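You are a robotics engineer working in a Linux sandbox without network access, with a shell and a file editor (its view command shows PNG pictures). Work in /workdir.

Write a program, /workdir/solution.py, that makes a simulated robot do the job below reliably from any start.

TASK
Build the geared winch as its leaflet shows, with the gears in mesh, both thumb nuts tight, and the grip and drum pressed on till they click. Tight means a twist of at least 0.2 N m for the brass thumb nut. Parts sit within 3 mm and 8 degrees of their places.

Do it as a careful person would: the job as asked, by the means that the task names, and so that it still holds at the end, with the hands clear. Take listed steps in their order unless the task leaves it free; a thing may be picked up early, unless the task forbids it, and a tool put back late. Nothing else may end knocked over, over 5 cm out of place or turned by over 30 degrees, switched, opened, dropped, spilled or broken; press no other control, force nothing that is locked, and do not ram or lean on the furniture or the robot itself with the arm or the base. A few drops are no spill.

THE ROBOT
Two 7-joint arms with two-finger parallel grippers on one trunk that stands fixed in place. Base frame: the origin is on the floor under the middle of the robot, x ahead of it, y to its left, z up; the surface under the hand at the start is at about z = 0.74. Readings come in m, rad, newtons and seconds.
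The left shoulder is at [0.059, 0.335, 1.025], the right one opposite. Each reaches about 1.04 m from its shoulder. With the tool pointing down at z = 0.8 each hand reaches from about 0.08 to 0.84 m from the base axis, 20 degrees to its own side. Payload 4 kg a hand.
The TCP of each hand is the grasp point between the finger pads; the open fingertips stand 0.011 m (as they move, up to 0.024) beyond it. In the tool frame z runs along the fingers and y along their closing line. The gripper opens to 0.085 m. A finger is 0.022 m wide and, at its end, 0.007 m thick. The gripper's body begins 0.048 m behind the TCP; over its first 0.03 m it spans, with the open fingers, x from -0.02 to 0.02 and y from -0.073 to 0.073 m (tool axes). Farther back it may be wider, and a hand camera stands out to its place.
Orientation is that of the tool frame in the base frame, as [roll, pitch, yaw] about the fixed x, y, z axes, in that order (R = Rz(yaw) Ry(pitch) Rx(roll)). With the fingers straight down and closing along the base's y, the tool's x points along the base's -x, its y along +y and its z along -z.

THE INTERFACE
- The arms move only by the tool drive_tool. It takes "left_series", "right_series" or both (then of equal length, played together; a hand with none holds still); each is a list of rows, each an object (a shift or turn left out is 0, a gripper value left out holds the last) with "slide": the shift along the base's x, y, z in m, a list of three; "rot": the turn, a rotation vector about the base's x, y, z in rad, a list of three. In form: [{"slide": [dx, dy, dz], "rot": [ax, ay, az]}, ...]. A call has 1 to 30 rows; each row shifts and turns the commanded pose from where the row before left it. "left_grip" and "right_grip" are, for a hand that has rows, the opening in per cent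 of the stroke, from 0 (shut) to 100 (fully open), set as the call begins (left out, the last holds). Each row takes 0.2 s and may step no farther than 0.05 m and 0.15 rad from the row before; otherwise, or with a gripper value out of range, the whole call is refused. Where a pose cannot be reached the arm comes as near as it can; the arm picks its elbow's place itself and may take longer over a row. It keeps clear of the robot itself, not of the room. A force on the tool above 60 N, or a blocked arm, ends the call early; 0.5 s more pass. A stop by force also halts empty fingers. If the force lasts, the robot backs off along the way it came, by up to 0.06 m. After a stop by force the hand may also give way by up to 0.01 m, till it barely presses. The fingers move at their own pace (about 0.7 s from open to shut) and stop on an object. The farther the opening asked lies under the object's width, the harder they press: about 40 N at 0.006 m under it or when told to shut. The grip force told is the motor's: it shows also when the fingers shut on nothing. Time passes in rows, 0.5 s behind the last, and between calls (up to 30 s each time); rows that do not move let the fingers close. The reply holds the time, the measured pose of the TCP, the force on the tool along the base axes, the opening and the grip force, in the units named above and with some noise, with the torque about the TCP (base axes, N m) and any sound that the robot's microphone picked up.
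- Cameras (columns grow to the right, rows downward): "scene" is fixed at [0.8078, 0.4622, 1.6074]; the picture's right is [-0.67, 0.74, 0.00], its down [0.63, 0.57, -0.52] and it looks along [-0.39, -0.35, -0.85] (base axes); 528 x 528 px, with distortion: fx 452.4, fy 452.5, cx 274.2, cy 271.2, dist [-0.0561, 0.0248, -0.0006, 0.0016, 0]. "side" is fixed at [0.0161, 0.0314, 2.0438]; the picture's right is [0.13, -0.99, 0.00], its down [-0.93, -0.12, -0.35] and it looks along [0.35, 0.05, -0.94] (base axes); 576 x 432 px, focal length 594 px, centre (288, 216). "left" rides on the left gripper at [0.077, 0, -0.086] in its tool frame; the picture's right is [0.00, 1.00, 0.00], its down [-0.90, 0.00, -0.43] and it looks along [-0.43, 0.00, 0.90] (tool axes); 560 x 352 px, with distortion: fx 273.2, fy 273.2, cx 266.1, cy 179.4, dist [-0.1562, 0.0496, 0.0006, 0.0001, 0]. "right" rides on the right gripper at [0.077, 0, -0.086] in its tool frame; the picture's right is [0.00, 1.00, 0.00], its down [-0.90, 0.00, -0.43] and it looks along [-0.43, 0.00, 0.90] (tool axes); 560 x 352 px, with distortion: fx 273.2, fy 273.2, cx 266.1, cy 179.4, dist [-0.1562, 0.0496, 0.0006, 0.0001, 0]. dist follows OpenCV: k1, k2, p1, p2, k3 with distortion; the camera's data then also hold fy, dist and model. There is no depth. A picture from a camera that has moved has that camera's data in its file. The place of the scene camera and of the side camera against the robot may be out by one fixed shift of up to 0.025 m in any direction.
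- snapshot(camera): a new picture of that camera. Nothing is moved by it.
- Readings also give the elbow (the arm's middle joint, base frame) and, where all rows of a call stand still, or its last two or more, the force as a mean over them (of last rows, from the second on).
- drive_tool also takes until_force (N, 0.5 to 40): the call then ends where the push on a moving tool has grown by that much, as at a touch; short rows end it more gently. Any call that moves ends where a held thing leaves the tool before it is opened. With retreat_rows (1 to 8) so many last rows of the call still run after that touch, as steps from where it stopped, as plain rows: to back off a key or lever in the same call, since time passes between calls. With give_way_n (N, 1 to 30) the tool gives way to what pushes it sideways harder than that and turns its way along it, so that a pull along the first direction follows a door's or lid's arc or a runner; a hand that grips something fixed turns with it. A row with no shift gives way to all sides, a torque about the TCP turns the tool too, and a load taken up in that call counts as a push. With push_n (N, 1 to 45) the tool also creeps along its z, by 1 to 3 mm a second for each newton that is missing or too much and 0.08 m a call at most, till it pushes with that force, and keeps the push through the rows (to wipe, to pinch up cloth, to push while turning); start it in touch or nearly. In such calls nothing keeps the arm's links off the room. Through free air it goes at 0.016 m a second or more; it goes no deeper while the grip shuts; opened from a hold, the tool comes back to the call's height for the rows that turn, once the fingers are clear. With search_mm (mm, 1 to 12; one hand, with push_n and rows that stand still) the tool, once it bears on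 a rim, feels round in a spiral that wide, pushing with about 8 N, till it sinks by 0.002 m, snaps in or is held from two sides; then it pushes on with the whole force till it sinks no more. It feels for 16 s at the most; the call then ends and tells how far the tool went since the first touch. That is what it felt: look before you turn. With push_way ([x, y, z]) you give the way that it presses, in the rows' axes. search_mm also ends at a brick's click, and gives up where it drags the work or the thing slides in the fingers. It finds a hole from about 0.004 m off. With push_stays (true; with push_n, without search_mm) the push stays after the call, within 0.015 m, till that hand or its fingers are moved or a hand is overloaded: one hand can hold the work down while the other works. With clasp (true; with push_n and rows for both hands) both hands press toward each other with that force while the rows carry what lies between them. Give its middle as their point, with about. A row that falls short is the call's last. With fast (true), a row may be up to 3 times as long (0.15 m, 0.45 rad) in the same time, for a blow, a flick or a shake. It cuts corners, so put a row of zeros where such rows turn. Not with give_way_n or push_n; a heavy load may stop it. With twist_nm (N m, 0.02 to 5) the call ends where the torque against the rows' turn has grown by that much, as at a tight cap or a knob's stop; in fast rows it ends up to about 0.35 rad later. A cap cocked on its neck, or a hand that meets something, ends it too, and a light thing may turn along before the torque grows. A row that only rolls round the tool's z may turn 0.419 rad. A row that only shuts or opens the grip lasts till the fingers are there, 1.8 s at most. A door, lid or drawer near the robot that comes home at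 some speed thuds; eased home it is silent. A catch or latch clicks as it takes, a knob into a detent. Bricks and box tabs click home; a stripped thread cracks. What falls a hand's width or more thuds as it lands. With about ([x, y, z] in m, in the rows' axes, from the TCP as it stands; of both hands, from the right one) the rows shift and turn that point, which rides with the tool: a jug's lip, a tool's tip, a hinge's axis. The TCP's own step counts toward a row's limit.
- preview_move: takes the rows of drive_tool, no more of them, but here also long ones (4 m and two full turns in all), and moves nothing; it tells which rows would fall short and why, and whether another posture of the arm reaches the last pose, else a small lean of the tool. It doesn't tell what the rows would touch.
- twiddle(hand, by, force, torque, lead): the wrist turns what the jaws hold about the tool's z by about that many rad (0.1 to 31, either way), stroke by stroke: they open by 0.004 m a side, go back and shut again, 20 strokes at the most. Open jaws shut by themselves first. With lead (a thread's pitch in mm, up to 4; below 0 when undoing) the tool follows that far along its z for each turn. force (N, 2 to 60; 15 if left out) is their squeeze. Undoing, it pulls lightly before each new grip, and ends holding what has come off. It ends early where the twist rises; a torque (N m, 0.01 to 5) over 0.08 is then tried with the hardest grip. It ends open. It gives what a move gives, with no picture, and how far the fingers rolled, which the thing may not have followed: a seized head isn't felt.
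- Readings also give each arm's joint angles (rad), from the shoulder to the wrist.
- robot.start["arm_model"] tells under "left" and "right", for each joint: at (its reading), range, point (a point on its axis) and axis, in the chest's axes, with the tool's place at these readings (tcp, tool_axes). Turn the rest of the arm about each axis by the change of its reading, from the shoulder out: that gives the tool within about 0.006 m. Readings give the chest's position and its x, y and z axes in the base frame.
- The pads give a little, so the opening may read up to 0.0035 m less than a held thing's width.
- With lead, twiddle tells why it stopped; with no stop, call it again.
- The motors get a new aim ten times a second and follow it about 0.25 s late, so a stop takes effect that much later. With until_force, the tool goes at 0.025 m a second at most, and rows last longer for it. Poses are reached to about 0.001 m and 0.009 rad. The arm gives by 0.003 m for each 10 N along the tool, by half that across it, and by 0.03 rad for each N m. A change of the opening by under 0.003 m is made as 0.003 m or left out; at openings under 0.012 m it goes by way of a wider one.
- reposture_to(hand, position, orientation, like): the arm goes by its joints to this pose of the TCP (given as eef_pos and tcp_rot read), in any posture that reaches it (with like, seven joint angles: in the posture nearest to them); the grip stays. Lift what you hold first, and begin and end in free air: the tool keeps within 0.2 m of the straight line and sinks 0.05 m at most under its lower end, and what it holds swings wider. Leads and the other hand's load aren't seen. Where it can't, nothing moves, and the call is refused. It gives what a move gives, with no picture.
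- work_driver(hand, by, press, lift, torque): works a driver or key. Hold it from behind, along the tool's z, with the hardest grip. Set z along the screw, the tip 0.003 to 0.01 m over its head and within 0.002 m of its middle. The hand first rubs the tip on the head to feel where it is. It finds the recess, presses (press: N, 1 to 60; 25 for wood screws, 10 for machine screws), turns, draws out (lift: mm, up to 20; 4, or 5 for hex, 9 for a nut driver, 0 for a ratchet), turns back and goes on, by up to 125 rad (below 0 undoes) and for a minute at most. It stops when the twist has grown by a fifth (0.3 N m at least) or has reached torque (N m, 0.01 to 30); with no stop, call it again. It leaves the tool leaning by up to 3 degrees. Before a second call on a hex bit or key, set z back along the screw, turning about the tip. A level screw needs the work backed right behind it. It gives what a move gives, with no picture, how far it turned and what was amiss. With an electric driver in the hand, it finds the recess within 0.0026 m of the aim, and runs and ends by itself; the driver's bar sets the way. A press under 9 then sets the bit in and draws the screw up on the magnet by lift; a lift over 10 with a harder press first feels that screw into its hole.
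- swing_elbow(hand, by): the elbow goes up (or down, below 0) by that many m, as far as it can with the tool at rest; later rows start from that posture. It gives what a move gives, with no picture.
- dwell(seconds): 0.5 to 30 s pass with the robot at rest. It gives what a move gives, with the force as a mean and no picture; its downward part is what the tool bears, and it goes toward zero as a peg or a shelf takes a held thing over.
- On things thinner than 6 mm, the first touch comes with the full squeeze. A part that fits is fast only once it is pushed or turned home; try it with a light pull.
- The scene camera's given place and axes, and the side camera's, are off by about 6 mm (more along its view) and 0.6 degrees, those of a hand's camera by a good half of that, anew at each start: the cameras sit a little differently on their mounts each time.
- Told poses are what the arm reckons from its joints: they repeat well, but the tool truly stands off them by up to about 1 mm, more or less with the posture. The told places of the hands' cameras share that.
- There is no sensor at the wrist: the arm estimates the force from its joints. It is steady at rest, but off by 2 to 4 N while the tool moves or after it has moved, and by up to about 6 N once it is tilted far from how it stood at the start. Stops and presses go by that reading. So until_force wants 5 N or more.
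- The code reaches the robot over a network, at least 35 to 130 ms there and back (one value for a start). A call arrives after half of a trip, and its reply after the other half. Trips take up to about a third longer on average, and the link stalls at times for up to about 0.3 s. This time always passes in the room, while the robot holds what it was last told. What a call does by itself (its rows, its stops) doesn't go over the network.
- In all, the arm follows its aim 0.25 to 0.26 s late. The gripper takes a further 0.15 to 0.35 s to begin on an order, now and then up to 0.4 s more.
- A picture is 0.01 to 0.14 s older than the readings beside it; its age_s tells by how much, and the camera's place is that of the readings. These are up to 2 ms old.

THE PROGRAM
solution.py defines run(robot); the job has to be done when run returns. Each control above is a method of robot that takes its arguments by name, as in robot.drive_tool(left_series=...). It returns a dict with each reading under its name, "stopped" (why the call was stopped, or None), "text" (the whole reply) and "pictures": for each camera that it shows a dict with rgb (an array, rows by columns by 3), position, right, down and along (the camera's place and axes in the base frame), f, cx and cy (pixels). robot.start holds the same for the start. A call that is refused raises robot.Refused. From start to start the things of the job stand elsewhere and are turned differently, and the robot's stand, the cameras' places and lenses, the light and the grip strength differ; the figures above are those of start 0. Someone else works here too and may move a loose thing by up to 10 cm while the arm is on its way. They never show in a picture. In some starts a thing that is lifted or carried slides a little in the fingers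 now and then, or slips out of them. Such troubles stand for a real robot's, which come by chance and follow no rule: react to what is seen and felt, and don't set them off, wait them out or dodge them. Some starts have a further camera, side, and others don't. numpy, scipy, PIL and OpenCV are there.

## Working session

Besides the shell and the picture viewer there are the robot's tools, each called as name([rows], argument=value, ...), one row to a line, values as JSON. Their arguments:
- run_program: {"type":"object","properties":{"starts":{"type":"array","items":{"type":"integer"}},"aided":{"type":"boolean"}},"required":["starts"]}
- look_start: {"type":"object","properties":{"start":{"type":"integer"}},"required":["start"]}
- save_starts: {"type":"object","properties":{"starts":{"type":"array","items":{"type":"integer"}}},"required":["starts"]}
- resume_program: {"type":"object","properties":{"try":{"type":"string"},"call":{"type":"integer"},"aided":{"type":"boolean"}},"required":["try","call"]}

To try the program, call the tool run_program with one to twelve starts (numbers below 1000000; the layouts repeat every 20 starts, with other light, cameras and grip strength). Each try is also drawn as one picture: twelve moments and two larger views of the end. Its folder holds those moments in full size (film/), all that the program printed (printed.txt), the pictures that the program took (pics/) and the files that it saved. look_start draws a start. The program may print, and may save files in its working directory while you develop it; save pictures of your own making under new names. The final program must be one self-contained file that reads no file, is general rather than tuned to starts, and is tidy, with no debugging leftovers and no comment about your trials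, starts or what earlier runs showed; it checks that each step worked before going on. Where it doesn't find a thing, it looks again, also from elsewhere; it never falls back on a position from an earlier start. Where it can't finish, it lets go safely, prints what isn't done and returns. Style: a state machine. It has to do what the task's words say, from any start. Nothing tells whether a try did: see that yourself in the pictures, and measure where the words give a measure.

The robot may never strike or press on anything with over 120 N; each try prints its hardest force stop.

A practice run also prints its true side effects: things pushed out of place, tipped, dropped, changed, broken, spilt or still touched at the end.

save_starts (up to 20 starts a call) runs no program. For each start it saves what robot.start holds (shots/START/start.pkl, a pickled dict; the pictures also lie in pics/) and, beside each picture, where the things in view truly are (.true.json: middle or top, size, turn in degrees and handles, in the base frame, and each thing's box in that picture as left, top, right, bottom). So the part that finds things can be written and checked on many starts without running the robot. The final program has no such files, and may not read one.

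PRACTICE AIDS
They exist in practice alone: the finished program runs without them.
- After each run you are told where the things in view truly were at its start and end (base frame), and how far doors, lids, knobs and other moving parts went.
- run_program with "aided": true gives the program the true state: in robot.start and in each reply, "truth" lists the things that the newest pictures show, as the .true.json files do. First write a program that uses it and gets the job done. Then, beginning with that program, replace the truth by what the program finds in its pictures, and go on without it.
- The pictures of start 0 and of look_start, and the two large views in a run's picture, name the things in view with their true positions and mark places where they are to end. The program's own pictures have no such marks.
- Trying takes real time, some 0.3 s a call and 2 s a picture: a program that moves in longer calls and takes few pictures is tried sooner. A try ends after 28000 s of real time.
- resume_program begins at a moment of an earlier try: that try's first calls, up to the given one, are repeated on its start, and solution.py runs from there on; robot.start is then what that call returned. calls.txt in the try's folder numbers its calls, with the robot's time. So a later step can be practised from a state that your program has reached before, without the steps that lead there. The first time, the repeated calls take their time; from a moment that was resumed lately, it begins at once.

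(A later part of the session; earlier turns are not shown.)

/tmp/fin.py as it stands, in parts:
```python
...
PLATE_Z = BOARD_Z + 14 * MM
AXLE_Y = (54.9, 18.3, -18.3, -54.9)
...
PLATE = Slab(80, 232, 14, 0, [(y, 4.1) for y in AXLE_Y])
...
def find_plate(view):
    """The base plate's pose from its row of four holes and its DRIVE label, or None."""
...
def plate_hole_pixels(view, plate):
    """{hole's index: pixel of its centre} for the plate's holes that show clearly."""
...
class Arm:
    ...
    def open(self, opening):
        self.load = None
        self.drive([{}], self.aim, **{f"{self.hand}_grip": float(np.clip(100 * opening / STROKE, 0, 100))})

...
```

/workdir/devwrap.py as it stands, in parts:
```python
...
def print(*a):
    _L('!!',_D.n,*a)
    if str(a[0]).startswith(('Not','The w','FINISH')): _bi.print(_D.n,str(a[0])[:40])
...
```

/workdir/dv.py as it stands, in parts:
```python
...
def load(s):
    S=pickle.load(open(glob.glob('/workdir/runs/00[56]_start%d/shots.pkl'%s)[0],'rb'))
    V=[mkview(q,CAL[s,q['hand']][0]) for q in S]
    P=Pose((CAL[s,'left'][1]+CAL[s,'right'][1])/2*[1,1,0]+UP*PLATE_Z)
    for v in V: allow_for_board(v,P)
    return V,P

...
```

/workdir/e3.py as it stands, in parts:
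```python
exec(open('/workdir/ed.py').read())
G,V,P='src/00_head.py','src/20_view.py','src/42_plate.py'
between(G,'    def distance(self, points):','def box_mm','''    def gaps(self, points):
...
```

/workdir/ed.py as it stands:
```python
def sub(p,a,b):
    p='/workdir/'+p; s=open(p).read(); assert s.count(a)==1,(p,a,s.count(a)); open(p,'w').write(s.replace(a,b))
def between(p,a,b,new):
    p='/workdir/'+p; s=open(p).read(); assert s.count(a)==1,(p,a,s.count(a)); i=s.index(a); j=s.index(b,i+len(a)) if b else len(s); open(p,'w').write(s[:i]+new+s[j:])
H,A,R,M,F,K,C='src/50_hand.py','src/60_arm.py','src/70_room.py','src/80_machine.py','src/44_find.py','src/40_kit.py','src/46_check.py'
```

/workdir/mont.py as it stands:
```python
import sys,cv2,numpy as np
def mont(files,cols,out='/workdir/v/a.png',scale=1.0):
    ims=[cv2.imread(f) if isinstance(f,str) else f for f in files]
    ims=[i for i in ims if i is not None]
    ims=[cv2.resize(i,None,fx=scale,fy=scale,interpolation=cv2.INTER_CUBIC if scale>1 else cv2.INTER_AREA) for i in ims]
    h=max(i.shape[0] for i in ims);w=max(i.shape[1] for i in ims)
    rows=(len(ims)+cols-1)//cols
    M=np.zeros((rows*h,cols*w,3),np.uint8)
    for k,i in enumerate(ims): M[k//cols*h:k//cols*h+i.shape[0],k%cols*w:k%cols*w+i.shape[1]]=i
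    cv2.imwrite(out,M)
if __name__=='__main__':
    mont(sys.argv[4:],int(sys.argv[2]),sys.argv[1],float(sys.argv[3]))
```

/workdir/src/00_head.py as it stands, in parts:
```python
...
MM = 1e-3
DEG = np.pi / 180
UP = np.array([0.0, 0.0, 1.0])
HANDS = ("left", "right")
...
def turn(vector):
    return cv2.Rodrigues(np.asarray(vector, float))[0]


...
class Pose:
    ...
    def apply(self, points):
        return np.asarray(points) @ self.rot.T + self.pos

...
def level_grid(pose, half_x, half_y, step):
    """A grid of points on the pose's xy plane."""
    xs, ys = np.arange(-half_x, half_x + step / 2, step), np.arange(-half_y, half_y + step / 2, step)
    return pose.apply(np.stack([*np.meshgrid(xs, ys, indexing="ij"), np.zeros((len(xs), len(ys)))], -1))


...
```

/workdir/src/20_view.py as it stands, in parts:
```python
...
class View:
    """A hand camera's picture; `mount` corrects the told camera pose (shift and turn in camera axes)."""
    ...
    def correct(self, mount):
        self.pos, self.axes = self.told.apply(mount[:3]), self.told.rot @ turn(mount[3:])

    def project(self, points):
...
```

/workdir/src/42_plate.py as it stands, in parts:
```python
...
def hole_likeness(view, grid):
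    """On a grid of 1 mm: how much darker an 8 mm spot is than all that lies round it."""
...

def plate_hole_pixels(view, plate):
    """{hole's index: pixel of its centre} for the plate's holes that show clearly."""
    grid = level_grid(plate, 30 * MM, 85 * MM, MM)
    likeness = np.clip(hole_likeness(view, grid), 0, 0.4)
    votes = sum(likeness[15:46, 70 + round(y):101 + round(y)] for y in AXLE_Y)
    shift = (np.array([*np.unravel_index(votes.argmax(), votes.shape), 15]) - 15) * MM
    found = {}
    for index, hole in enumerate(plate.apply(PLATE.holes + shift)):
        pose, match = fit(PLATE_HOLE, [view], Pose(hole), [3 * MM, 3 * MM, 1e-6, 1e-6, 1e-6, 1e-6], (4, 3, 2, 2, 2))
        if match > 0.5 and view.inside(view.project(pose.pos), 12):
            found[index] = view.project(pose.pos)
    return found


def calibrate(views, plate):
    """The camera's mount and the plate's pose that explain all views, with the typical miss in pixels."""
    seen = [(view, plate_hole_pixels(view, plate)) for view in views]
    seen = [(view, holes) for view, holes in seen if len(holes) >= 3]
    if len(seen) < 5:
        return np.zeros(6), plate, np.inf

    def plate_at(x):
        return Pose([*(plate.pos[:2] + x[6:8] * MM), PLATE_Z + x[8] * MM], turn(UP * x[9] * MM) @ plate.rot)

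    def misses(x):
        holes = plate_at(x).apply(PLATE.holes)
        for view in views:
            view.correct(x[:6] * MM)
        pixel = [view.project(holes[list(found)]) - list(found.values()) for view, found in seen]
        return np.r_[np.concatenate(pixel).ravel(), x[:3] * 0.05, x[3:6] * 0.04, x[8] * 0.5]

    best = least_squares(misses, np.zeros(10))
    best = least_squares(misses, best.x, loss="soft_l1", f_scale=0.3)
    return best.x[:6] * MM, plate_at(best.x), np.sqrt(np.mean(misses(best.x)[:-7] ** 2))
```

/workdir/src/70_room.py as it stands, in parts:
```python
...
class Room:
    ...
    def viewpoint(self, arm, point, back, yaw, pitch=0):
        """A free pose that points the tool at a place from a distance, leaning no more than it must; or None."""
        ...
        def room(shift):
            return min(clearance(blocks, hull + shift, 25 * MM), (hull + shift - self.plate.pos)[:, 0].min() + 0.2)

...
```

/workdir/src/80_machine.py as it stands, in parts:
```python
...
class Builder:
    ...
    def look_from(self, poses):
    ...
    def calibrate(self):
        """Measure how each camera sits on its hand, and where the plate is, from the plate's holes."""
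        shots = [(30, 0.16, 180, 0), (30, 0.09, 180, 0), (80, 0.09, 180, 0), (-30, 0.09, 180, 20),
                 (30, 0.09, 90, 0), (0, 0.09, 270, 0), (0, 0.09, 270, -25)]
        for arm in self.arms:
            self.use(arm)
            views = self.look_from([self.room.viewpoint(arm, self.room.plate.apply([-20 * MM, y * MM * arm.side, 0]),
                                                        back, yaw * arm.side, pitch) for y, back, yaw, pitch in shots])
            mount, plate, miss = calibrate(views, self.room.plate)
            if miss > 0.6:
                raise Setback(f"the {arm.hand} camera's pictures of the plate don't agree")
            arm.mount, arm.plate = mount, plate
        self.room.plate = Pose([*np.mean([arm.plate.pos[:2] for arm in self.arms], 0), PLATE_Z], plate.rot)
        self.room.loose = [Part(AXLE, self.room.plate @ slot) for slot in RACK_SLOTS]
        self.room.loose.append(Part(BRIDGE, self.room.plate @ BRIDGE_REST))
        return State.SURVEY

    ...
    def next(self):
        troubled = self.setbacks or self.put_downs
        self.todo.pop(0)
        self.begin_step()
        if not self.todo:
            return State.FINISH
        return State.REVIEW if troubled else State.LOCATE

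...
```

run_program(starts=[220,221,222,223,224,225,226,227,228,229])

```text
start 220: the program ran to its end; ended at 1862 s after 589 calls; force stops 0; side effects: none; picture: runs/027_start220/film.png
truly, at the start (base frame, m): steel axle middle [0.41, 0.381, 0.768], turned -90.0 degrees; steel axle middle [0.41, 0.347, 0.768], turned -90.0 degrees; steel axle middle [0.41, 0.313, 0.768], turned -90.0 degrees; steel axle middle [0.41, 0.279, 0.768], turned -90.0 degrees; short spacer middle [0.439, 0.475, 0.753], turned 92.0 degrees; tall spacer middle [0.529, 0.305, 0.758], turned -94.0 degrees; red drive pinion middle [0.635, 0.001, 0.774], turned 75.0 degrees; green double gear middle [0.571, -0.133, 0.757], turned 103.0 degrees; blue double gear middle [0.428, -0.079, 0.757], turned -61.0 degrees; yellow output gear middle [0.501, -0.24, 0.765], turned -114.0 degrees; bridge pillar middle [0.723, 0.387, 0.754], turned 171.0 degrees; bridge pillar middle [0.648, 0.068, 0.763], turned 56.0 degrees; winch bridge middle [0.415, 0.115, 0.761], turned -90.0 degrees; brass thumb nut middle [0.372, 0.175, 0.755], turned 160.0 degrees; brass thumb nut middle [0.593, 0.287, 0.755], turned -178.0 degrees; red drive grip middle [0.409, -0.21, 0.757], turned 78.0 degrees
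truly, at the end (base frame, m): short spacer middle [0.545, 0.097, 0.767], turned 91.0 degrees; tall spacer middle [0.545, 0.06, 0.772], turned -93.0 degrees; red drive pinion middle [0.546, 0.17, 0.788], turned 75.0 degrees; green double gear middle [0.545, 0.133, 0.771], turned 97.0 degrees; blue double gear middle [0.545, 0.097, 0.78], turned -49.0 degrees; yellow output gear middle [0.545, 0.06, 0.797], turned -80.0 degrees; bridge pillar middle [0.544, 0.015, 0.777], turned 169.0 degrees; bridge pillar middle [0.545, 0.215, 0.777], turned 56.0 degrees; winch bridge middle [0.545, 0.115, 0.795], turned -90.0 degrees; brass thumb nut middle [0.545, 0.015, 0.805], turned -176.0 degrees; brass thumb nut middle [0.545, 0.215, 0.805], turned 164.0 degrees; red drive grip middle [0.546, 0.17, 0.813], turned 78.0 degrees; yellow winding drum middle [0.545, 0.06, 0.816], turned 38.0 degrees; winch parts board middle [0.5, 0.115, 0.751], turned -90.0 degrees; winch base middle [0.545, 0.115, 0.78], turned -90.0 degrees
PICK: the fingers did not get the blue double gear
The winch is built.

start 221: the program ran to its end; ended at 1969 s after 627 calls; force stops 0; side effects: none; picture: runs/027_start221/film.png
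truly, at the start (base frame, m): steel axle middle [0.36, 0.281, 0.768], turned -90.0 degrees; steel axle middle [0.36, 0.247, 0.768], turned -90.0 degrees; steel axle middle [0.36, 0.213, 0.768], turned -90.0 degrees; steel axle middle [0.36, 0.179, 0.768], turned -90.0 degrees; short spacer middle [0.429, 0.373, 0.753], turned 165.0 degrees; tall spacer middle [0.282, 0.331, 0.749], turned 83.0 degrees; red drive pinion middle [0.562, -0.331, 0.774], turned 18.0 degrees; green double gear middle [0.565, -0.148, 0.757], turned -23.0 degrees; blue double gear middle [0.365, -0.15, 0.757], turned 62.0 degrees; yellow output gear middle [0.283, -0.258, 0.762], turned 6.0 degrees; bridge pillar middle [0.524, 0.254, 0.763], turned 41.0 degrees; bridge pillar middle [0.585, 0.237, 0.763], turned 132.0 degrees; winch bridge middle [0.365, 0.015, 0.761], turned -90.0 degrees; brass thumb nut middle [0.302, 0.087, 0.755], turned 122.0 degrees; brass thumb nut middle [0.62, 0.32, 0.746], turned 131.0 degrees; red drive grip middle [0.458, -0.331, 0.757], turned -57.0 degrees
truly, at the end (base frame, m): steel axle middle [0.493, -0.04, 0.771], turned -80.0 degrees; steel axle middle [0.493, -0.004, 0.771], turned -78.0 degrees; steel axle middle [0.493, 0.033, 0.771], turned -90.0 degrees; steel axle middle [0.493, 0.07, 0.771], turned -86.0 degrees; short spacer middle [0.493, -0.004, 0.767], turned 164.0 degrees; tall spacer middle [0.493, -0.04, 0.772], turned -8.0 degrees; red drive pinion middle [0.494, 0.07, 0.788], turned 30.0 degrees; green double gear middle [0.493, 0.033, 0.771], turned -16.0 degrees; blue double gear middle [0.493, -0.004, 0.78], turned 68.0 degrees; yellow output gear middle [0.493, -0.04, 0.797], turned 86.0 degrees; bridge pillar middle [0.494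, 0.115, 0.777], turned 41.0 degrees; bridge pillar middle [0.493, -0.085, 0.777], turned 135.0 degrees; winch bridge middle [0.493, 0.015, 0.795], turned 90.0 degrees; brass thumb nut middle [0.494, 0.115, 0.805], turned 155.0 degrees; brass thumb nut middle [0.492, -0.085, 0.805], turned 24.0 degrees; red drive grip middle [0.494, 0.07, 0.813], turned -58.0 degrees
CARRY: the axle has left the fingers
LOCATE: no yellow output gear is to be seen
The winch is built.

start 222: the program ran to its end; ended at 2093 s after 676 calls; force stops 0; side effects: none; picture: runs/027_start222/film.png
truly, at the start (base frame, m): steel axle middle [0.51, 0.231, 0.768], turned -90.0 degrees; steel axle middle [0.51, 0.197, 0.768], turned -90.0 degrees; steel axle middle [0.51, 0.163, 0.768], turned -90.0 degrees; steel axle middle [0.51, 0.129, 0.768], turned -90.0 degrees; short spacer middle [0.431, 0.207, 0.744], turned -162.0 degrees; tall spacer middle [0.466, 0.032, 0.758], turned -11.0 degrees; red drive pinion middle [0.751, -0.216, 0.774], turned 41.0 degrees; green double gear middle [0.745, -0.331, 0.757], turned 2.0 degrees; blue double gear middle [0.542, -0.22, 0.757], turned -116.0 degrees; yellow output gear middle [0.43, -0.131, 0.762], turned 168.0 degrees; bridge pillar middle [0.721, 0.235, 0.763], turned -179.0 degrees; bridge pillar middle [0.723, 0.32, 0.763], turned -144.0 degrees; winch bridge middle [0.515, -0.035, 0.761], turned -90.0 degrees; brass thumb nut middle [0.613, 0.145, 0.755], turned -171.0 degrees; brass thumb nut middle [0.68, 0.151, 0.755], turned -22.0 degrees; red drive grip middle [0.488, -0.358, 0.757], turned 1.0 degrees
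truly, at the end (base frame, m): short spacer middle [0.646, -0.053, 0.767], turned 113.0 degrees; tall spacer middle [0.646, -0.089, 0.772], turned 50.0 degrees; red drive pinion middle [0.646, 0.02, 0.788], turned 76.0 degrees; green double gear middle [0.646, -0.016, 0.771], turned 112.0 degrees; blue double gear middle [0.646, -0.053, 0.78], turned -99.0 degrees; yellow output gear middle [0.647, -0.089, 0.797], turned -114.0 degrees; bridge pillar middle [0.646, 0.066, 0.777], turned -179.0 degrees; bridge pillar middle [0.646, -0.134, 0.777], turned -128.0 degrees; winch bridge middle [0.646, -0.034, 0.795], turned -90.0 degrees; brass thumb nut middle [0.646, 0.066, 0.805], turned 173.0 degrees; brass thumb nut middle [0.646, -0.134, 0.805], turned -27.0 degrees; red drive grip middle [0.646, 0.02, 0.813], turned 1.0 degrees; yellow winding drum middle [0.647, -0.089, 0.816], turned -45.0 degrees
CARRY: the green double gear has left the fingers
LOCATE: the yellow output gear is not where it was
PICK: the thumb nut has left the fingers
PICK: the thumb nut has left the fingers
The winch is built.

start 223: the program ran to its end; ended at 2160 s after 675 calls; force stops 0; side effects: none; picture: runs/027_start223/film.png
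truly, at the start (base frame, m): steel axle middle [0.31, 0.281, 0.768], turned -90.0 degrees; steel axle middle [0.31, 0.247, 0.768], turned -90.0 degrees; steel axle middle [0.31, 0.213, 0.768], turned -90.0 degrees; steel axle middle [0.31, 0.179, 0.768], turned -90.0 degrees; short spacer middle [0.233, 0.066, 0.744], turned -127.0 degrees; tall spacer middle [0.429, 0.168, 0.758], turned -159.0 degrees; red drive pinion middle [0.548, -0.317, 0.774], turned 161.0 degrees; green double gear middle [0.543, -0.253, 0.757], turned -105.0 degrees; blue double gear middle [0.408, -0.328, 0.757], turned -65.0 degrees; yellow output gear middle [0.463, -0.224, 0.765], turned 146.0 degrees; bridge pillar middle [0.535, 0.407, 0.754], turned 35.0 degrees; bridge pillar middle [0.52, 0.135, 0.763], turned 92.0 degrees; winch bridge middle [0.315, 0.015, 0.761], turned -90.0 degrees; brass thumb nut middle [0.282, 0.351, 0.755], turned 57.0 degrees; brass thumb nut middle [0.541, 0.074, 0.755], turned -112.0 degrees; red drive grip middle [0.248, -0.171, 0.757], turned -175.0 degrees
truly, at the end (base frame, m): steel axle middle [0.445, -0.04, 0.771], turned -141.0 degrees; steel axle middle [0.445, -0.003, 0.771], turned 89.0 degrees; steel axle middle [0.445, 0.033, 0.771], turned 93.0 degrees; steel axle middle [0.445, 0.07, 0.771], turned 93.0 degrees; short spacer middle [0.445, -0.003, 0.767], turned -37.0 degrees; tall spacer middle [0.446, -0.04, 0.772], turned -159.0 degrees; red drive pinion middle [0.445, 0.07, 0.788], turned 167.0 degrees; green double gear middle [0.445, 0.033, 0.771], turned -98.0 degrees; blue double gear middle [0.445, -0.003, 0.78], turned -70.0 degrees; yellow output gear middle [0.446, -0.04, 0.797], turned 156.0 degrees; bridge pillar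 middle [0.445, -0.085, 0.777], turned 35.0 degrees; bridge pillar middle [0.445, 0.115, 0.777], turned 137.0 degrees; winch bridge middle [0.445, 0.015, 0.795], turned 90.0 degrees; brass thumb nut middle [0.445, -0.085, 0.805], turned -159.0 degrees; brass thumb nut middle [0.445, 0.115, 0.805], turned -128.0 degrees; red drive grip middle [0.445, 0.07, 0.813], turned -176.0 degrees
CARRY: the axle has left the fingers
CARRY: the thumb nut has left the fingers
The winch is built.

start 224: the program ran to its end; ended at 1930 s after 601 calls; force stops 0; side effects: none; picture: runs/027_start224/film.png
truly, at the start (base frame, m): steel axle middle [0.51, 0.331, 0.768], turned -90.0 degrees; steel axle middle [0.51, 0.297, 0.768], turned -90.0 degrees; steel axle middle [0.51, 0.263, 0.768], turned -90.0 degrees; steel axle middle [0.51, 0.229, 0.768], turned -90.0 degrees; short spacer middle [0.423, 0.388, 0.744], turned 37.0 degrees; tall spacer middle [0.568, 0.212, 0.758], turned 173.0 degrees; red drive pinion middle [0.73, -0.059, 0.774], turned -16.0 degrees; green double gear middle [0.764, -0.203, 0.755], turned -53.0 degrees; blue double gear middle [0.594, -0.243, 0.757], turned -114.0 degrees; yellow output gear middle [0.489, -0.26, 0.765], turned 152.0 degrees; bridge pillar middle [0.774, 0.054, 0.749], turned 89.0 degrees; bridge pillar middle [0.754, 0.161, 0.763], turned 18.0 degrees; winch bridge middle [0.515, 0.065, 0.761], turned -90.0 degrees; brass thumb nut middle [0.575, 0.456, 0.748], turned 74.0 degrees; brass thumb nut middle [0.787, 0.362, 0.746], turned -35.0 degrees; red drive grip middle [0.466, -0.052, 0.757], turned 0.0 degrees
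truly, at the end (base frame, m): short spacer middle [0.645, 0.047, 0.767], turned -66.0 degrees; tall spacer middle [0.645, 0.01, 0.772], turned 173.0 degrees; red drive pinion middle [0.646, 0.12, 0.788], turned -16.0 degrees; green double gear middle [0.645, 0.084, 0.771], turned 7.0 degrees; blue double gear middle [0.645, 0.047, 0.78], turned -108.0 degrees; yellow output gear middle [0.646, 0.01, 0.797], turned 160.0 degrees; bridge pillar middle [0.646, -0.035, 0.777], turned -45.0 degrees; bridge pillar middle [0.645, 0.165, 0.777], turned 18.0 degrees; winch bridge middle [0.645, 0.065, 0.795], turned -90.0 degrees; brass thumb nut middle [0.645, -0.035, 0.805], turned 56.0 degrees; brass thumb nut middle [0.646, 0.165, 0.805], turned -105.0 degrees; red drive grip middle [0.646, 0.12, 0.813], turned 0.0 degrees; yellow winding drum middle [0.646, 0.01, 0.816], turned -116.0 degrees
CARRY: the axle has left the fingers
The winch is built.

start 225: the program ran to its end; ended at 1901 s after 579 calls; force stops 0; side effects: none; picture: runs/027_start225/film.png
truly, at the start (base frame, m): steel axle middle [0.41, 0.331, 0.768], turned -90.0 degrees; steel axle middle [0.41, 0.297, 0.768], turned -90.0 degrees; steel axle middle [0.41, 0.263, 0.768], turned -90.0 degrees; steel axle middle [0.41, 0.229, 0.768], turned -90.0 degrees; short spacer middle [0.379, 0.368, 0.753], turned -154.0 degrees; tall spacer middle [0.472, 0.416, 0.758], turned -179.0 degrees; red drive pinion middle [0.651, 0.0, 0.774], turned -180.0 degrees; green double gear middle [0.646, -0.263, 0.757], turned -38.0 degrees; blue double gear middle [0.375, -0.209, 0.757], turned -160.0 degrees; yellow output gear middle [0.475, -0.108, 0.765], turned 87.0 degrees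; bridge pillar middle [0.666, 0.409, 0.754], turned 13.0 degrees; bridge pillar middle [0.647, 0.279, 0.763], turned -47.0 degrees; winch bridge middle [0.415, 0.065, 0.761], turned -90.0 degrees; brass thumb nut middle [0.471, 0.114, 0.755], turned 178.0 degrees; brass thumb nut middle [0.654, 0.096, 0.755], turned 108.0 degrees; red drive grip middle [0.513, -0.206, 0.757], turned -85.0 degrees
truly, at the end (base frame, m): steel axle middle [0.546, 0.009, 0.771], turned -78.0 degrees; steel axle middle [0.545, 0.046, 0.771], turned -88.0 degrees; steel axle middle [0.546, 0.083, 0.771], turned -90.0 degrees; short spacer middle [0.545, 0.046, 0.767], turned -151.0 degrees; tall spacer middle [0.546, 0.009, 0.772], turned -172.0 degrees; red drive pinion middle [0.545, 0.12, 0.788], turned 179.0 degrees; green double gear middle [0.546, 0.083, 0.771], turned -41.0 degrees; blue double gear middle [0.545, 0.046, 0.78], turned -179.0 degrees; yellow output gear middle [0.546, 0.01, 0.797], turned 79.0 degrees; bridge pillar middle [0.545, -0.036, 0.777], turned 14.0 degrees; bridge pillar middle [0.545, 0.165, 0.777], turned -47.0 degrees; winch bridge middle [0.545, 0.065, 0.795], turned 90.0 degrees; brass thumb nut middle [0.545, 0.164, 0.805], turned 100.0 degrees; brass thumb nut middle [0.546, -0.036, 0.805], turned 89.0 degrees; red drive grip middle [0.545, 0.12, 0.813], turned -86.0 degrees; yellow winding drum middle [0.546, 0.01, 0.816], turned -145.0 degrees
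LOCATE: the yellow output gear is not where it was
The winch is built.

start 226: the program ran to its end; ended at 756 s after 408 calls; force stops 0; side effects: none; picture: runs/027_start226/film.png
truly, at the start (base frame, m): steel axle middle [0.46, 0.331, 0.768], turned -90.0 degrees; steel axle middle [0.46, 0.297, 0.768], turned -90.0 degrees; steel axle middle [0.46, 0.263, 0.768], turned -90.0 degrees; steel axle middle [0.46, 0.229, 0.768], turned -90.0 degrees; short spacer middle [0.592, 0.297, 0.753], turned 51.0 degrees; tall spacer middle [0.426, 0.055, 0.758], turned -41.0 degrees; red drive pinion middle [0.644, -0.258, 0.774], turned 57.0 degrees; green double gear middle [0.679, -0.132, 0.757], turned 87.0 degrees; blue double gear middle [0.585, -0.137, 0.757], turned -36.0 degrees; yellow output gear middle [0.487, -0.27, 0.765], turned -46.0 degrees; bridge pillar middle [0.644, 0.456, 0.754], turned 36.0 degrees; bridge pillar middle [0.665, 0.283, 0.763], turned -70.0 degrees; winch bridge middle [0.465, 0.065, 0.761], turned -90.0 degrees; brass thumb nut middle [0.594, 0.363, 0.755], turned 77.0 degrees; brass thumb nut middle [0.7, 0.205, 0.755], turned 77.0 degrees; red drive grip middle [0.389, -0.161, 0.755], turned 60.0 degrees
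truly, at the end (base frame, m): steel axle middle [0.46, 0.331, 0.768], turned -90.0 degrees; steel axle middle [0.46, 0.297, 0.768], turned -90.0 degrees; steel axle middle [0.46, 0.263, 0.768], turned -90.0 degrees; steel axle middle [0.46, 0.229, 0.768], turned -90.0 degrees; short spacer middle [0.592, 0.297, 0.753], turned 51.0 degrees; tall spacer middle [0.426, 0.055, 0.758], turned -41.0 degrees; red drive pinion middle [0.644, -0.258, 0.774], turned 57.0 degrees; green double gear middle [0.679, -0.132, 0.757], turned 87.0 degrees; blue double gear middle [0.585, -0.137, 0.757], turned -36.0 degrees; yellow output gear middle [0.487, -0.27, 0.765], turned -46.0 degrees; bridge pillar middle [0.644, 0.456, 0.754], turned 36.0 degrees; bridge pillar middle [0.665, 0.283, 0.763], turned -70.0 degrees; winch bridge middle [0.465, 0.065, 0.761], turned -90.0 degrees; brass thumb nut middle [0.594, 0.363, 0.755], turned 77.0 degrees; brass thumb nut middle [0.7, 0.205, 0.755], turned 77.0 degrees; red drive grip middle [0.389, -0.161, 0.755], turned 60.0 degrees
CALIBRATE: the left camera's pictures of the plate don't agree
CALIBRATE: the left camera's pictures of the plate don't agree
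CALIBRATE: the left camera's pictures of the plate don't agree
CALIBRATE: the left camera's pictures of the plate don't agree
CALIBRATE: the left camera's pictures of the plate don't agree
CALIBRATE: the left camera's pictures of the plate don't agree
CALIBRATE: the left camera's pictures of the plate don't agree
CALIBRATE: the left camera's pictures of the plate don't agree
CALIBRATE: the left camera's pictures of the plate don't agree
CALIBRATE: the left camera's pictures of the plate don't agree
CALIBRATE: the left camera's pictures of the plate don't agree
CALIBRATE: the left camera's pictures of the plate don't agree
CALIBRATE: the left camera's pictures of the plate don't agree
CALIBRATE: the left camera's pictures of the plate don't agree
CALIBRATE: the left camera's pictures of the plate don't agree
CALIBRATE: the left camera's pictures of the plate don't agree
CALIBRATE: the left camera's pictures of the plate don't agree
Not done: axle, axle, axle, axle, short spacer, tall spacer, red pinion, green double gear, blue double gear, yellow output gear, pillar, pillar, bridge, thumb nut, thumb nut, red grip, drum

start 227: the program ran to its end; ended at 1778 s after 550 calls; force stops 0; side effects: none; picture: runs/027_start227/film.png
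truly, at the start (base frame, m): steel axle middle [0.36, 0.231, 0.768], turned -90.0 degrees; steel axle middle [0.36, 0.197, 0.768], turned -90.0 degrees; steel axle middle [0.36, 0.163, 0.768], turned -90.0 degrees; steel axle middle [0.36, 0.129, 0.768], turned -90.0 degrees; short spacer middle [0.405, 0.134, 0.753], turned 29.0 degrees; tall spacer middle [0.407, 0.362, 0.748], turned -180.0 degrees; red drive pinion middle [0.518, -0.338, 0.774], turned 122.0 degrees; green double gear middle [0.59, -0.299, 0.757], turned -56.0 degrees; blue double gear middle [0.377, -0.215, 0.757], turned 81.0 degrees; yellow output gear middle [0.289, -0.27, 0.764], turned 158.0 degrees; bridge pillar middle [0.588, 0.325, 0.763], turned -165.0 degrees; bridge pillar middle [0.6, 0.275, 0.763], turned -80.0 degrees; winch bridge middle [0.365, -0.035, 0.761], turned -90.0 degrees; brass thumb nut middle [0.478, 0.111, 0.755], turned -109.0 degrees; brass thumb nut middle [0.595, 0.204, 0.755], turned -174.0 degrees; red drive grip middle [0.303, -0.09, 0.757], turned -102.0 degrees
truly, at the end (base frame, m): short spacer middle [0.495, -0.053, 0.767], turned 104.0 degrees; tall spacer middle [0.495, -0.09, 0.772], turned 123.0 degrees; red drive pinion middle [0.495, 0.021, 0.788], turned -126.0 degrees; green double gear middle [0.495, -0.016, 0.771], turned -71.0 degrees; blue double gear middle [0.495, -0.053, 0.78], turned 94.0 degrees; yellow output gear middle [0.495, -0.09, 0.797], turned -104.0 degrees; bridge pillar middle [0.494, -0.134, 0.777], turned -154.0 degrees; bridge pillar middle [0.495, 0.065, 0.777], turned -80.0 degrees; winch bridge middle [0.495, -0.035, 0.795], turned 90.0 degrees; brass thumb nut middle [0.495, 0.065, 0.805], turned -128.0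 degrees; brass thumb nut middle [0.495, -0.135, 0.805], turned 167.0 degrees; red drive grip middle [0.495, 0.021, 0.813], turned -117.0 degrees; yellow winding drum middle [0.495, -0.09, 0.816], turned -4.0 degrees
The winch is built.

start 228: the program ran to its end; ended at 1973 s after 575 calls; force stops 0; side effects: none; picture: runs/027_start228/film.png
truly, at the start (base frame, m): steel axle middle [0.46, 0.281, 0.768], turned -90.0 degrees; steel axle middle [0.46, 0.247, 0.768], turned -90.0 degrees; steel axle middle [0.46, 0.213, 0.768], turned -90.0 degrees; steel axle middle [0.46, 0.179, 0.768], turned -90.0 degrees; short spacer middle [0.412, 0.251, 0.753], turned -54.0 degrees; tall spacer middle [0.387, 0.064, 0.749], turned -96.0 degrees; red drive pinion middle [0.689, -0.091, 0.774], turned 144.0 degrees; green double gear middle [0.708, -0.302, 0.757], turned -51.0 degrees; blue double gear middle [0.379, -0.136, 0.754], turned 118.0 degrees; yellow output gear middle [0.571, -0.264, 0.765], turned -95.0 degrees; bridge pillar middle [0.704, 0.084, 0.763], turned 77.0 degrees; bridge pillar middle [0.676, 0.183, 0.763], turned 14.0 degrees; winch bridge middle [0.465, 0.015, 0.761], turned -90.0 degrees; brass thumb nut middle [0.576, 0.217, 0.755], turned -63.0 degrees; brass thumb nut middle [0.682, 0.409, 0.746], turned 6.0 degrees; red drive grip middle [0.498, -0.265, 0.757], turned -19.0 degrees
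truly, at the end (base frame, m): short spacer middle [0.594, -0.003, 0.767], turned 6.0 degrees; tall spacer middle [0.594, -0.039, 0.772], turned -5.0 degrees; red drive pinion middle [0.595, 0.07, 0.788], turned 149.0 degrees; green double gear middle [0.594, 0.034, 0.771], turned 45.0 degrees; blue double gear middle [0.594, -0.003, 0.78], turned 23.0 degrees; yellow output gear middle [0.595, -0.04, 0.797], turned -84.0 degrees; bridge pillar middle [0.595, -0.084, 0.777], turned 77.0 degrees; bridge pillar middle [0.595, 0.115, 0.777], turned 14.0 degrees; winch bridge middle [0.594, 0.015, 0.795], turned -90.0 degrees; brass thumb nut middle [0.595, 0.115, 0.805], turned -80.0 degrees; brass thumb nut middle [0.594, -0.085, 0.805], turned -28.0 degrees; red drive grip middle [0.595, 0.07, 0.813], turned -19.0 degrees; yellow winding drum middle [0.595, -0.04, 0.816], turned -52.0 degrees
SCREW: the thumb nut does not come tight
The winch is built.

start 229: the program ran to its end; ended at 1772 s after 555 calls; force stops 0; side effects: none; picture: runs/027_start229/film.png
truly, at the start (base frame, m): steel axle middle [0.36, 0.181, 0.768], turned -90.0 degrees; steel axle middle [0.36, 0.147, 0.768], turned -90.0 degrees; steel axle middle [0.36, 0.113, 0.768], turned -90.0 degrees; steel axle middle [0.36, 0.079, 0.768], turned -90.0 degrees; short spacer middle [0.305, 0.236, 0.753], turned 33.0 degrees; tall spacer middle [0.503, 0.254, 0.758], turned 11.0 degrees; red drive pinion middle [0.573, -0.123, 0.774], turned 36.0 degrees; green double gear middle [0.518, -0.37, 0.757], turned -48.0 degrees; blue double gear middle [0.333, -0.38, 0.757], turned -35.0 degrees; yellow output gear middle [0.288, -0.118, 0.764], turned 32.0 degrees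; bridge pillar middle [0.574, 0.093, 0.763], turned -131.0 degrees; bridge pillar middle [0.527, 0.312, 0.749], turned 1.0 degrees; winch bridge middle [0.365, -0.085, 0.761], turned -90.0 degrees; brass thumb nut middle [0.285, 0.162, 0.749], turned -24.0 degrees; brass thumb nut middle [0.525, 0.138, 0.755], turned -121.0 degrees; red drive grip middle [0.417, 0.009, 0.757], turned -107.0 degrees
truly, at the end (base frame, m): short spacer middle [0.495, -0.103, 0.767], turned 34.0 degrees; tall spacer middle [0.495, -0.139, 0.772], turned 10.0 degrees; red drive pinion middle [0.495, -0.029, 0.788], turned 31.0 degrees; green double gear middle [0.495, -0.066, 0.771], turned -45.0 degrees; blue double gear middle [0.495, -0.103, 0.78], turned -36.0 degrees; yellow output gear middle [0.496, -0.14, 0.797], turned 124.0 degrees; bridge pillar middle [0.495, 0.015, 0.777], turned -132.0 degrees; bridge pillar middle [0.495, -0.185, 0.777], turned -145.0 degrees; winch bridge middle [0.495, -0.085, 0.795], turned -90.0 degrees; brass thumb nut middle [0.495, -0.184, 0.805], turned 45.0 degrees; brass thumb nut middle [0.495, 0.016, 0.805], turned -141.0 degrees; red drive grip middle [0.495, -0.029, 0.813], turned -47.0 degrees; yellow winding drum middle [0.496, -0.14, 0.816], turned -105.0 degrees; winch parts board middle [0.45, -0.085, 0.751], turned -90.0 degrees; winch base middle [0.495, -0.084, 0.78], turned -90.0 degrees
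The winch is built.
```

```bash
cd /workdir; cat > m226.py <<'E'
from dv import *
import json
D='runs/027_start226/pics/'
def V(n,mount=np.zeros(6)):
    j=json.load(open(D+n+'.json')); j['rgb']=cv2.imread(D+n+'.png')[...,::-1].copy(); return View(j,mount)
names=sorted(f.split('/')[-1][:-4] for f in glob.glob(D+'*.png'))
print(names[:24])
for h in HANDS:
    p=find_plate(V('000_'+h)); print(h,p and (p.pos,p.heading/DEG))
plate=Pose([.595,.065,PLATE_Z])
ns=[n for n in names if n.endswith('left') and not n.startswith('000')][:7]
for n in ns: print(n,plate_hole_pixels(V(n),plate))
m,p,miss=calibrate([V(n) for n in ns],plate); print(miss,m*1e3,p.pos)
ims=[cv2.imread(D+n+'.png') for n in ['000_left','000_right']+ns]
cv2.imwrite('v/a.png',np.vstack([np.hstack(ims[k:k+3]) for k in range(0,9,3)]))
E
python m226.py
```

```text
['000_left', '000_right', '000_scene', '000_side', '006_left', '009_left', '012_left', '016_left', '020_left', '024_left', '027_left', '031_left', '035_left', '038_left', '041_left', '045_left', '049_left', '053_left', '056_left', '060_left', '064_left', '067_left', '070_left', '074_left']
left (array([0.583, 0.067, 0.764]), np.float64(-0.12761659232958897))
right None
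006_left {0: array([238.106,  96.148]), 1: array([280.709,  96.065]), 2: array([322.974,  96.704]), 3: array([364.196,  97.797])}
009_left {0: array([227.39 , 115.438]), 1: array([286.107, 115.412]), 2: array([344.212, 116.239]), 3: array([399.312, 117.723])}
012_left {0: array([306.909, 116.091]), 1: array([363.951, 117.232]), 2: array([417.682, 118.918])}
016_left {0: array([142.751, 116.729]), 1: array([194.633, 115.477]), 2: array([248.992, 114.792]), 3: array([304.18 , 114.856])}
020_left {0: array([220.629, 192.566]), 1: array([216.823, 143.434]), 2: array([212.908,  86.13 ])}
024_left {0: array([316.394,  78.757]), 1: array([312.585, 137.201]), 2: array([308.85 , 187.293]), 3: array([305.391, 229.38 ])}
027_left {0: array([324.62 ,  92.199]), 1: array([315.499, 142.401]), 2: array([308.536, 178.982]), 3: array([303.15 , 206.496])}
0.12423531599012552 [  1.098   2.689   9.586 -13.978  -1.819  -1.53 ] [0.595 0.067 0.763]
```

View /workdir/v/a.png

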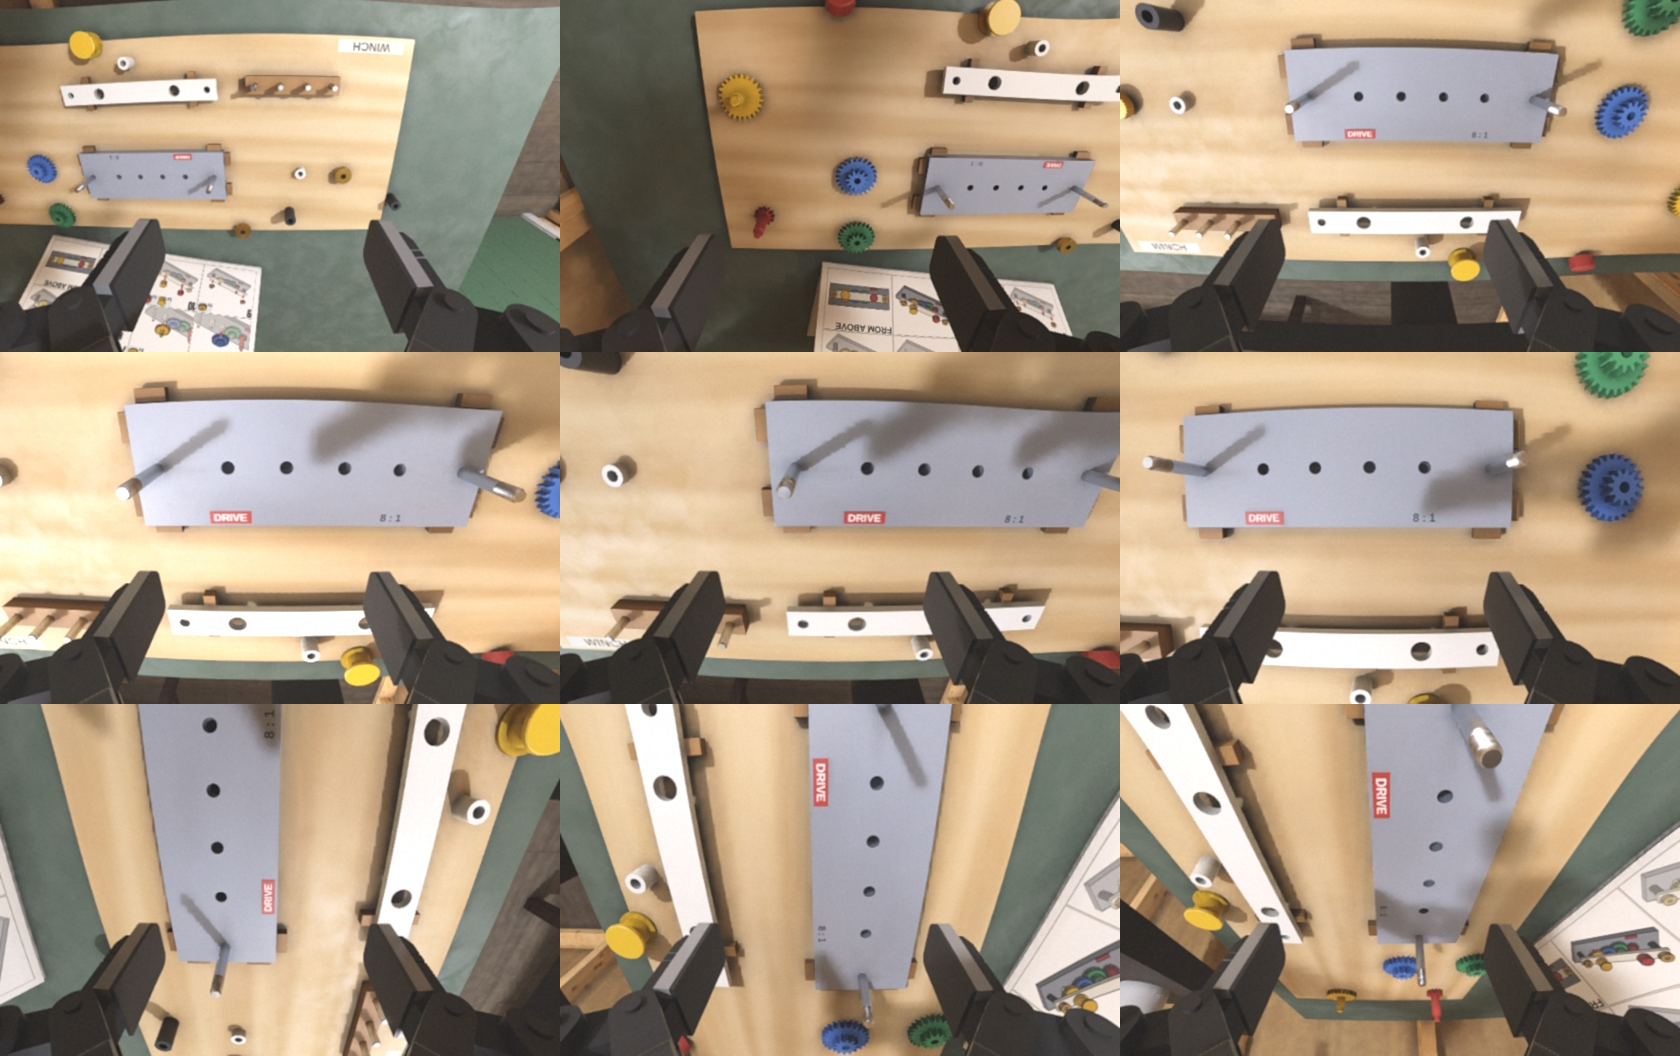

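```bash
cd /workdir; cat >> m226.py <<'E'
print('from first guess')
p0=find_plate(V('000_left')); p0=Pose([*p0.pos[:2],PLATE_Z],turn(UP*p0.heading))
for n in ns:
    v=V(n); good=plate_hole_pixels(v,plate); px=good[1]
    g=level_grid(p0,.05,.09,.0005).reshape(-1,3); at=g[np.linalg.norm(v.project(g)-px,axis=1).argmin()]
    print(n,'found',len(plate_hole_pixels(v,p0)),'hole off the guess by',((at-p0.apply(PLATE.holes[1]))*1e3).round(1)[:2])
E
python m226.py | tail -8; python - <<'E'
import glob,re,numpy as np
M=[]
for f in glob.glob('/workdir/runs/0[12]*_start*/log.txt'):
    for l in open(f):
        m=re.search(r'calibrate .* views \[([^\]]*)\].*rms ([\d.]+)',l)
        if m: M.append([*map(float,m[1].split()),float(m[2])])
M=np.unique(np.array(M),axis=0); np.set_printoptions(precision=2,suppress=True); print(len(M),M.std(0),abs(M).max(0))
E
grep twiddle runs/027_start228/calls.txt | tr '\n' ';'
```

```text
from first guess
006_left found 0 hole off the guess by [20.5  0.7]
009_left found 0 hole off the guess by [19.   0.7]
012_left found 1 hole off the guess by [19.  -1.3]
016_left found 0 hole off the guess by [19.   3.7]
020_left found 4 hole off the guess by [13.5 -6.8]
024_left found 4 hole off the guess by [12.   7.2]
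027_left found 4 hole off the guess by [11.5  9.2]
170 [1.93 2.03 3.94 3.92 3.81 4.27 0.06] [ 5.5   5.   11.8  13.3  11.5  11.    0.41]
411 1142.9 s twiddle;413 1203.7 s twiddle;415 1259.9 s twiddle;417 1274.7 s twiddle;419 1326.1 s twiddle;421 1341.4 s twiddle;423 1358.7 s twiddle;435 1400.6 s twiddle;476 1569.2 s twiddle;478 1629.9 s twiddle;480 1707.4 s twiddle;482 1720.3 s twiddle;
```

```bash
cd /workdir; cat > tcal.py <<'E'
from dv import *
import json,sys,os
def pic(D,n):
    j=json.load(open(D+n+'.json')); j['rgb']=cv2.imread(D+n+'.png')[...,::-1].copy(); return j
PL={0:(.545,.115),1:(.495,.015),2:(.645,-.035),3:(.445,.015),4:(.645,.065),5:(.545,.065),6:(.595,.065),7:(.495,-.035),8:(.595,.015),9:(.495,-.085),10:(.545,-.085),11:(.445,-.085),12:(.595,-.085),13:(.595,-.035),14:(.545,.115),15:(.545,.015),16:(.445,.015),17:(.495,.115),18:(.545,.065),19:(.645,-.035)}
def off(j,m,e):
    true=View(j,m); R=true.axes@turn(e[3:]).T; k=dict(j); k['position']=true.pos-R@e[:3]; k['right'],k['down'],k['along']=R.T; return View(k)
SIG=np.array([2,2,4,4,4,4])*MM*float(sys.argv[1]); part=int(sys.argv[2])
tot=Counter()
for D in sorted(glob.glob('runs/02[567]_start*/pics/'))[part::2]:
    s=int(D.split('start')[1][:3]); plate=Pose([*PL[s%20],PLATE_Z]); rng=np.random.default_rng(s)
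    names=sorted(f.split('/')[-1][:-4] for f in glob.glob(D+'*.png')); J={};M={}
    for h in HANDS:
        J[h]=[pic(D,n) for n in [n for n in names if n.endswith(h) and not n.startswith('000')][:7]]
        if len(J[h])<7: continue
        m,p,miss=calibrate([View(j) for j in J[h]],plate)
        if miss<.6: M[h]=(m,p)
        else: print(s,h,'no reference',miss)
    for rep in range(2):
        E={h:rng.normal(size=6)*SIG for h in M}
        G={h:find_plate(off(pic(D,'000_'+h),M[h][0],E[h])) for h in M}
        g=next(filter(None,G.values()),None); tot['n']+=1
        tot['found']+=sum(x is not None for x in G.values())
        if g is None: tot['noplate']+=1; continue
        g=Pose([*g.pos[:2],PLATE_Z],turn(UP*g.heading))
        for h in M:
            m,p,miss=calibrate([off(j,M[h][0],E[h]) for j in J[h]],g); tot['cal']+=1
            err=np.linalg.norm(p.pos-M[h][1].pos)*1e3
            if miss>.6 or err>.5: tot['fail' if miss>.6 else 'wrong']+=1; print(s,h,'guess off',((g.pos-plate.pos)*1e3).round()[:2],'hd %.1f'%(g.heading/DEG),'miss %.2f err %.1f'%(miss,err),(E[h]*1e3).round())
print(tot)
E
(python tcal.py 2 0 > /tmp/c0 2>&1 & python tcal.py 2 1 > /tmp/c1 2>&1; wait); tail -n 4 /tmp/c0 /tmp/c1; grep -h 'no ref' /tmp/c0 /tmp/c1
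```

```text
==> /tmp/c0 <==
224 left guess off [11. -3.] hd 0.2 miss inf err 10.2 [  0.  -1. -22.   7.  13.   1.]
226 left guess off [-1.  2.] hd 1.1 miss inf err 1.0 [  4.   7. -13.  -8.  -7.  17.]
228 right guess off [-4. -7.] hd 0.7 miss 8.05 err 10.8 [ -1.  -5. -10.  15.  -4.  -3.]
Counter({'cal': 54, 'found': 48, 'n': 30, 'fail': 12, 'wrong': 5, 'noplate': 2})

==> /tmp/c1 <==
225 right guess off [ 5. -2.] hd 0.9 miss inf err 5.5 [  1.  -3. -22.  -9.  10.   3.]
229 left guess off [ -7. -13.] hd -1.0 miss 14.68 err 16.6 [  5.   1.   1.   2.  19. -10.]
229 right guess off [ -7. -13.] hd -1.0 miss 7.88 err 5.2 [ 3.  2.  5.  7. 12. 13.]
Counter({'cal': 60, 'found': 55, 'n': 30, 'fail': 12, 'wrong': 3})
```

```bash
cd /workdir; cat > e1.py <<'E'
from ed import *
P='src/42_plate.py'
between(P,'def plate_hole_pixels(view, plate):','    found = {}\n','''def plate_hole_pixels(view, plate):
    """{hole's index: pixel of its centre} for the holes that show clearly within 30 mm of their places on a plate."""
    likeness = np.clip(hole_likeness(view, level_grid(plate, 30 * MM, 85 * MM, MM)), 0, 0.4)
    offsets = level_grid(Pose(), 30 * MM, 30 * MM, MM)
    votes = sum(likeness[:, 55 + round(y):116 + round(y)] for y in AXLE_Y) - 5 * abs(offsets[..., 1])
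    shift = offsets[np.unravel_index(votes.argmax(), votes.shape)]
''')
between(P,'def calibrate(views, plate):',None,'''def calibrate(views, plate):
    """The camera's mount and the plate's pose that explain all views, with the typical miss in pixels.

    The holes are sought twice: near a rough plate, and then where the first fit puts them.
    """
    def settle(x):
        for view in views:
            view.correct(x[:6] * MM)
        return Pose([*(plate.pos[:2] + x[6:8] * MM), PLATE_Z + x[8] * MM], turn(UP * x[9] * MM) @ plate.rot)

    def misses(x, seen):
        holes = settle(x).apply(PLATE.holes)
        pixel = [view.project(holes[list(found)]) - list(found.values()) for view, found in seen]
        return np.r_[np.concatenate(pixel).ravel(), x[:3] * 0.05, x[3:6] * 0.04, x[8] * 0.5]

    best = np.zeros(10)
    for needed in (3, 5):
        rough = settle(best)
        seen = [(view, holes) for view in views if len(holes := plate_hole_pixels(view, rough)) >= 3]
        if len(seen) < needed:
            return np.zeros(6), plate, np.inf
        for scale in (3, 0.3):
            best = least_squares(misses, best, loss="soft_l1", f_scale=scale, args=(seen,)).x
    return best[:6] * MM, settle(best), np.sqrt(np.mean(misses(best, seen)[:-7] ** 2))
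''')
sub(M,'''        shots = [(30, 0.16, 180, 0), (30, 0.09, 180, 0), (80, 0.09, 180, 0), (-30, 0.09, 180, 20),
                 (30, 0.09, 90, 0), (0, 0.09, 270, 0), (0, 0.09, 270, -25)]
''','''        skew = (0, 20, -20)[self.setbacks % 3]
        shots = [(30, 0.16, 180, 0), (30, 0.09, 180, 0), (80, 0.09, 180, 0), (-30, 0.09, 180, 20),
                 (30, 0.09, 90, 0), (0, 0.09, 270, 0), (0, 0.09, 270, -25)]
''')
between(M,'            views = self.look_from([self.room.viewpoint(arm, self.room.plate.apply([-20','            mount, plate, miss','''            views = self.look_from([self.room.viewpoint(arm, self.room.plate.apply([-20 * MM, y * MM * arm.side, 0]),
                                                        back, (yaw + skew) * arm.side, pitch)
                                    for y, back, yaw, pitch in shots])
''')
E
PYTHONPATH=. python e1.py; (python tcal.py 2 0 > /tmp/c0 2>&1 & python tcal.py 2 1 > /tmp/c1 2>&1; wait); cat /tmp/c0 /tmp/c1
```

```text
210 right guess off [-6.  6.] hd 1.1 miss inf err 7.4 [  4.  -3. -15.  -6. -10. -15.]
218 right guess off [6. 2.] hd 0.2 miss inf err 7.6 [ -4.   1. -18.  -7.  -7.   3.]
220 right guess off [-1. -5.] hd -0.2 miss inf err 6.8 [  6.   4. -22.   3.   6.   1.]
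224 left guess off [11. -3.] hd 0.2 miss inf err 10.3 [  0.  -1. -22.   7.  13.   1.]
226 left guess off [-1.  2.] hd 1.1 miss inf err 1.1 [  4.   7. -13.  -8.  -7.  17.]
Counter({'cal': 54, 'found': 47, 'n': 30, 'fail': 5, 'noplate': 2})
201 left guess off [  5. -13.] hd 0.0 miss inf err 13.9 [  8.  -2. -17.  -6.  14.   2.]
211 right guess off [3. 7.] hd -0.7 miss inf err 7.9 [  4.   4. -19.  -1.   3.   2.]
219 left guess off [-1.  7.] hd 0.6 miss inf err 6.5 [-4.  5. -7. -5. -2.  7.]
221 right guess off [ 4. -7.] hd -0.2 miss inf err 7.8 [  1.   4. -12.   3.   1.   2.]
223 left guess off [ 6. -9.] hd 0.6 miss inf err 9.3 [  8.  -2. -14.  -8.  -6.   3.]
225 right guess off [ 5. -2.] hd 0.9 miss inf err 5.5 [  1.  -3. -22.  -9.  10.   3.]
Counter({'cal': 60, 'found': 55, 'n': 30, 'fail': 6})
```

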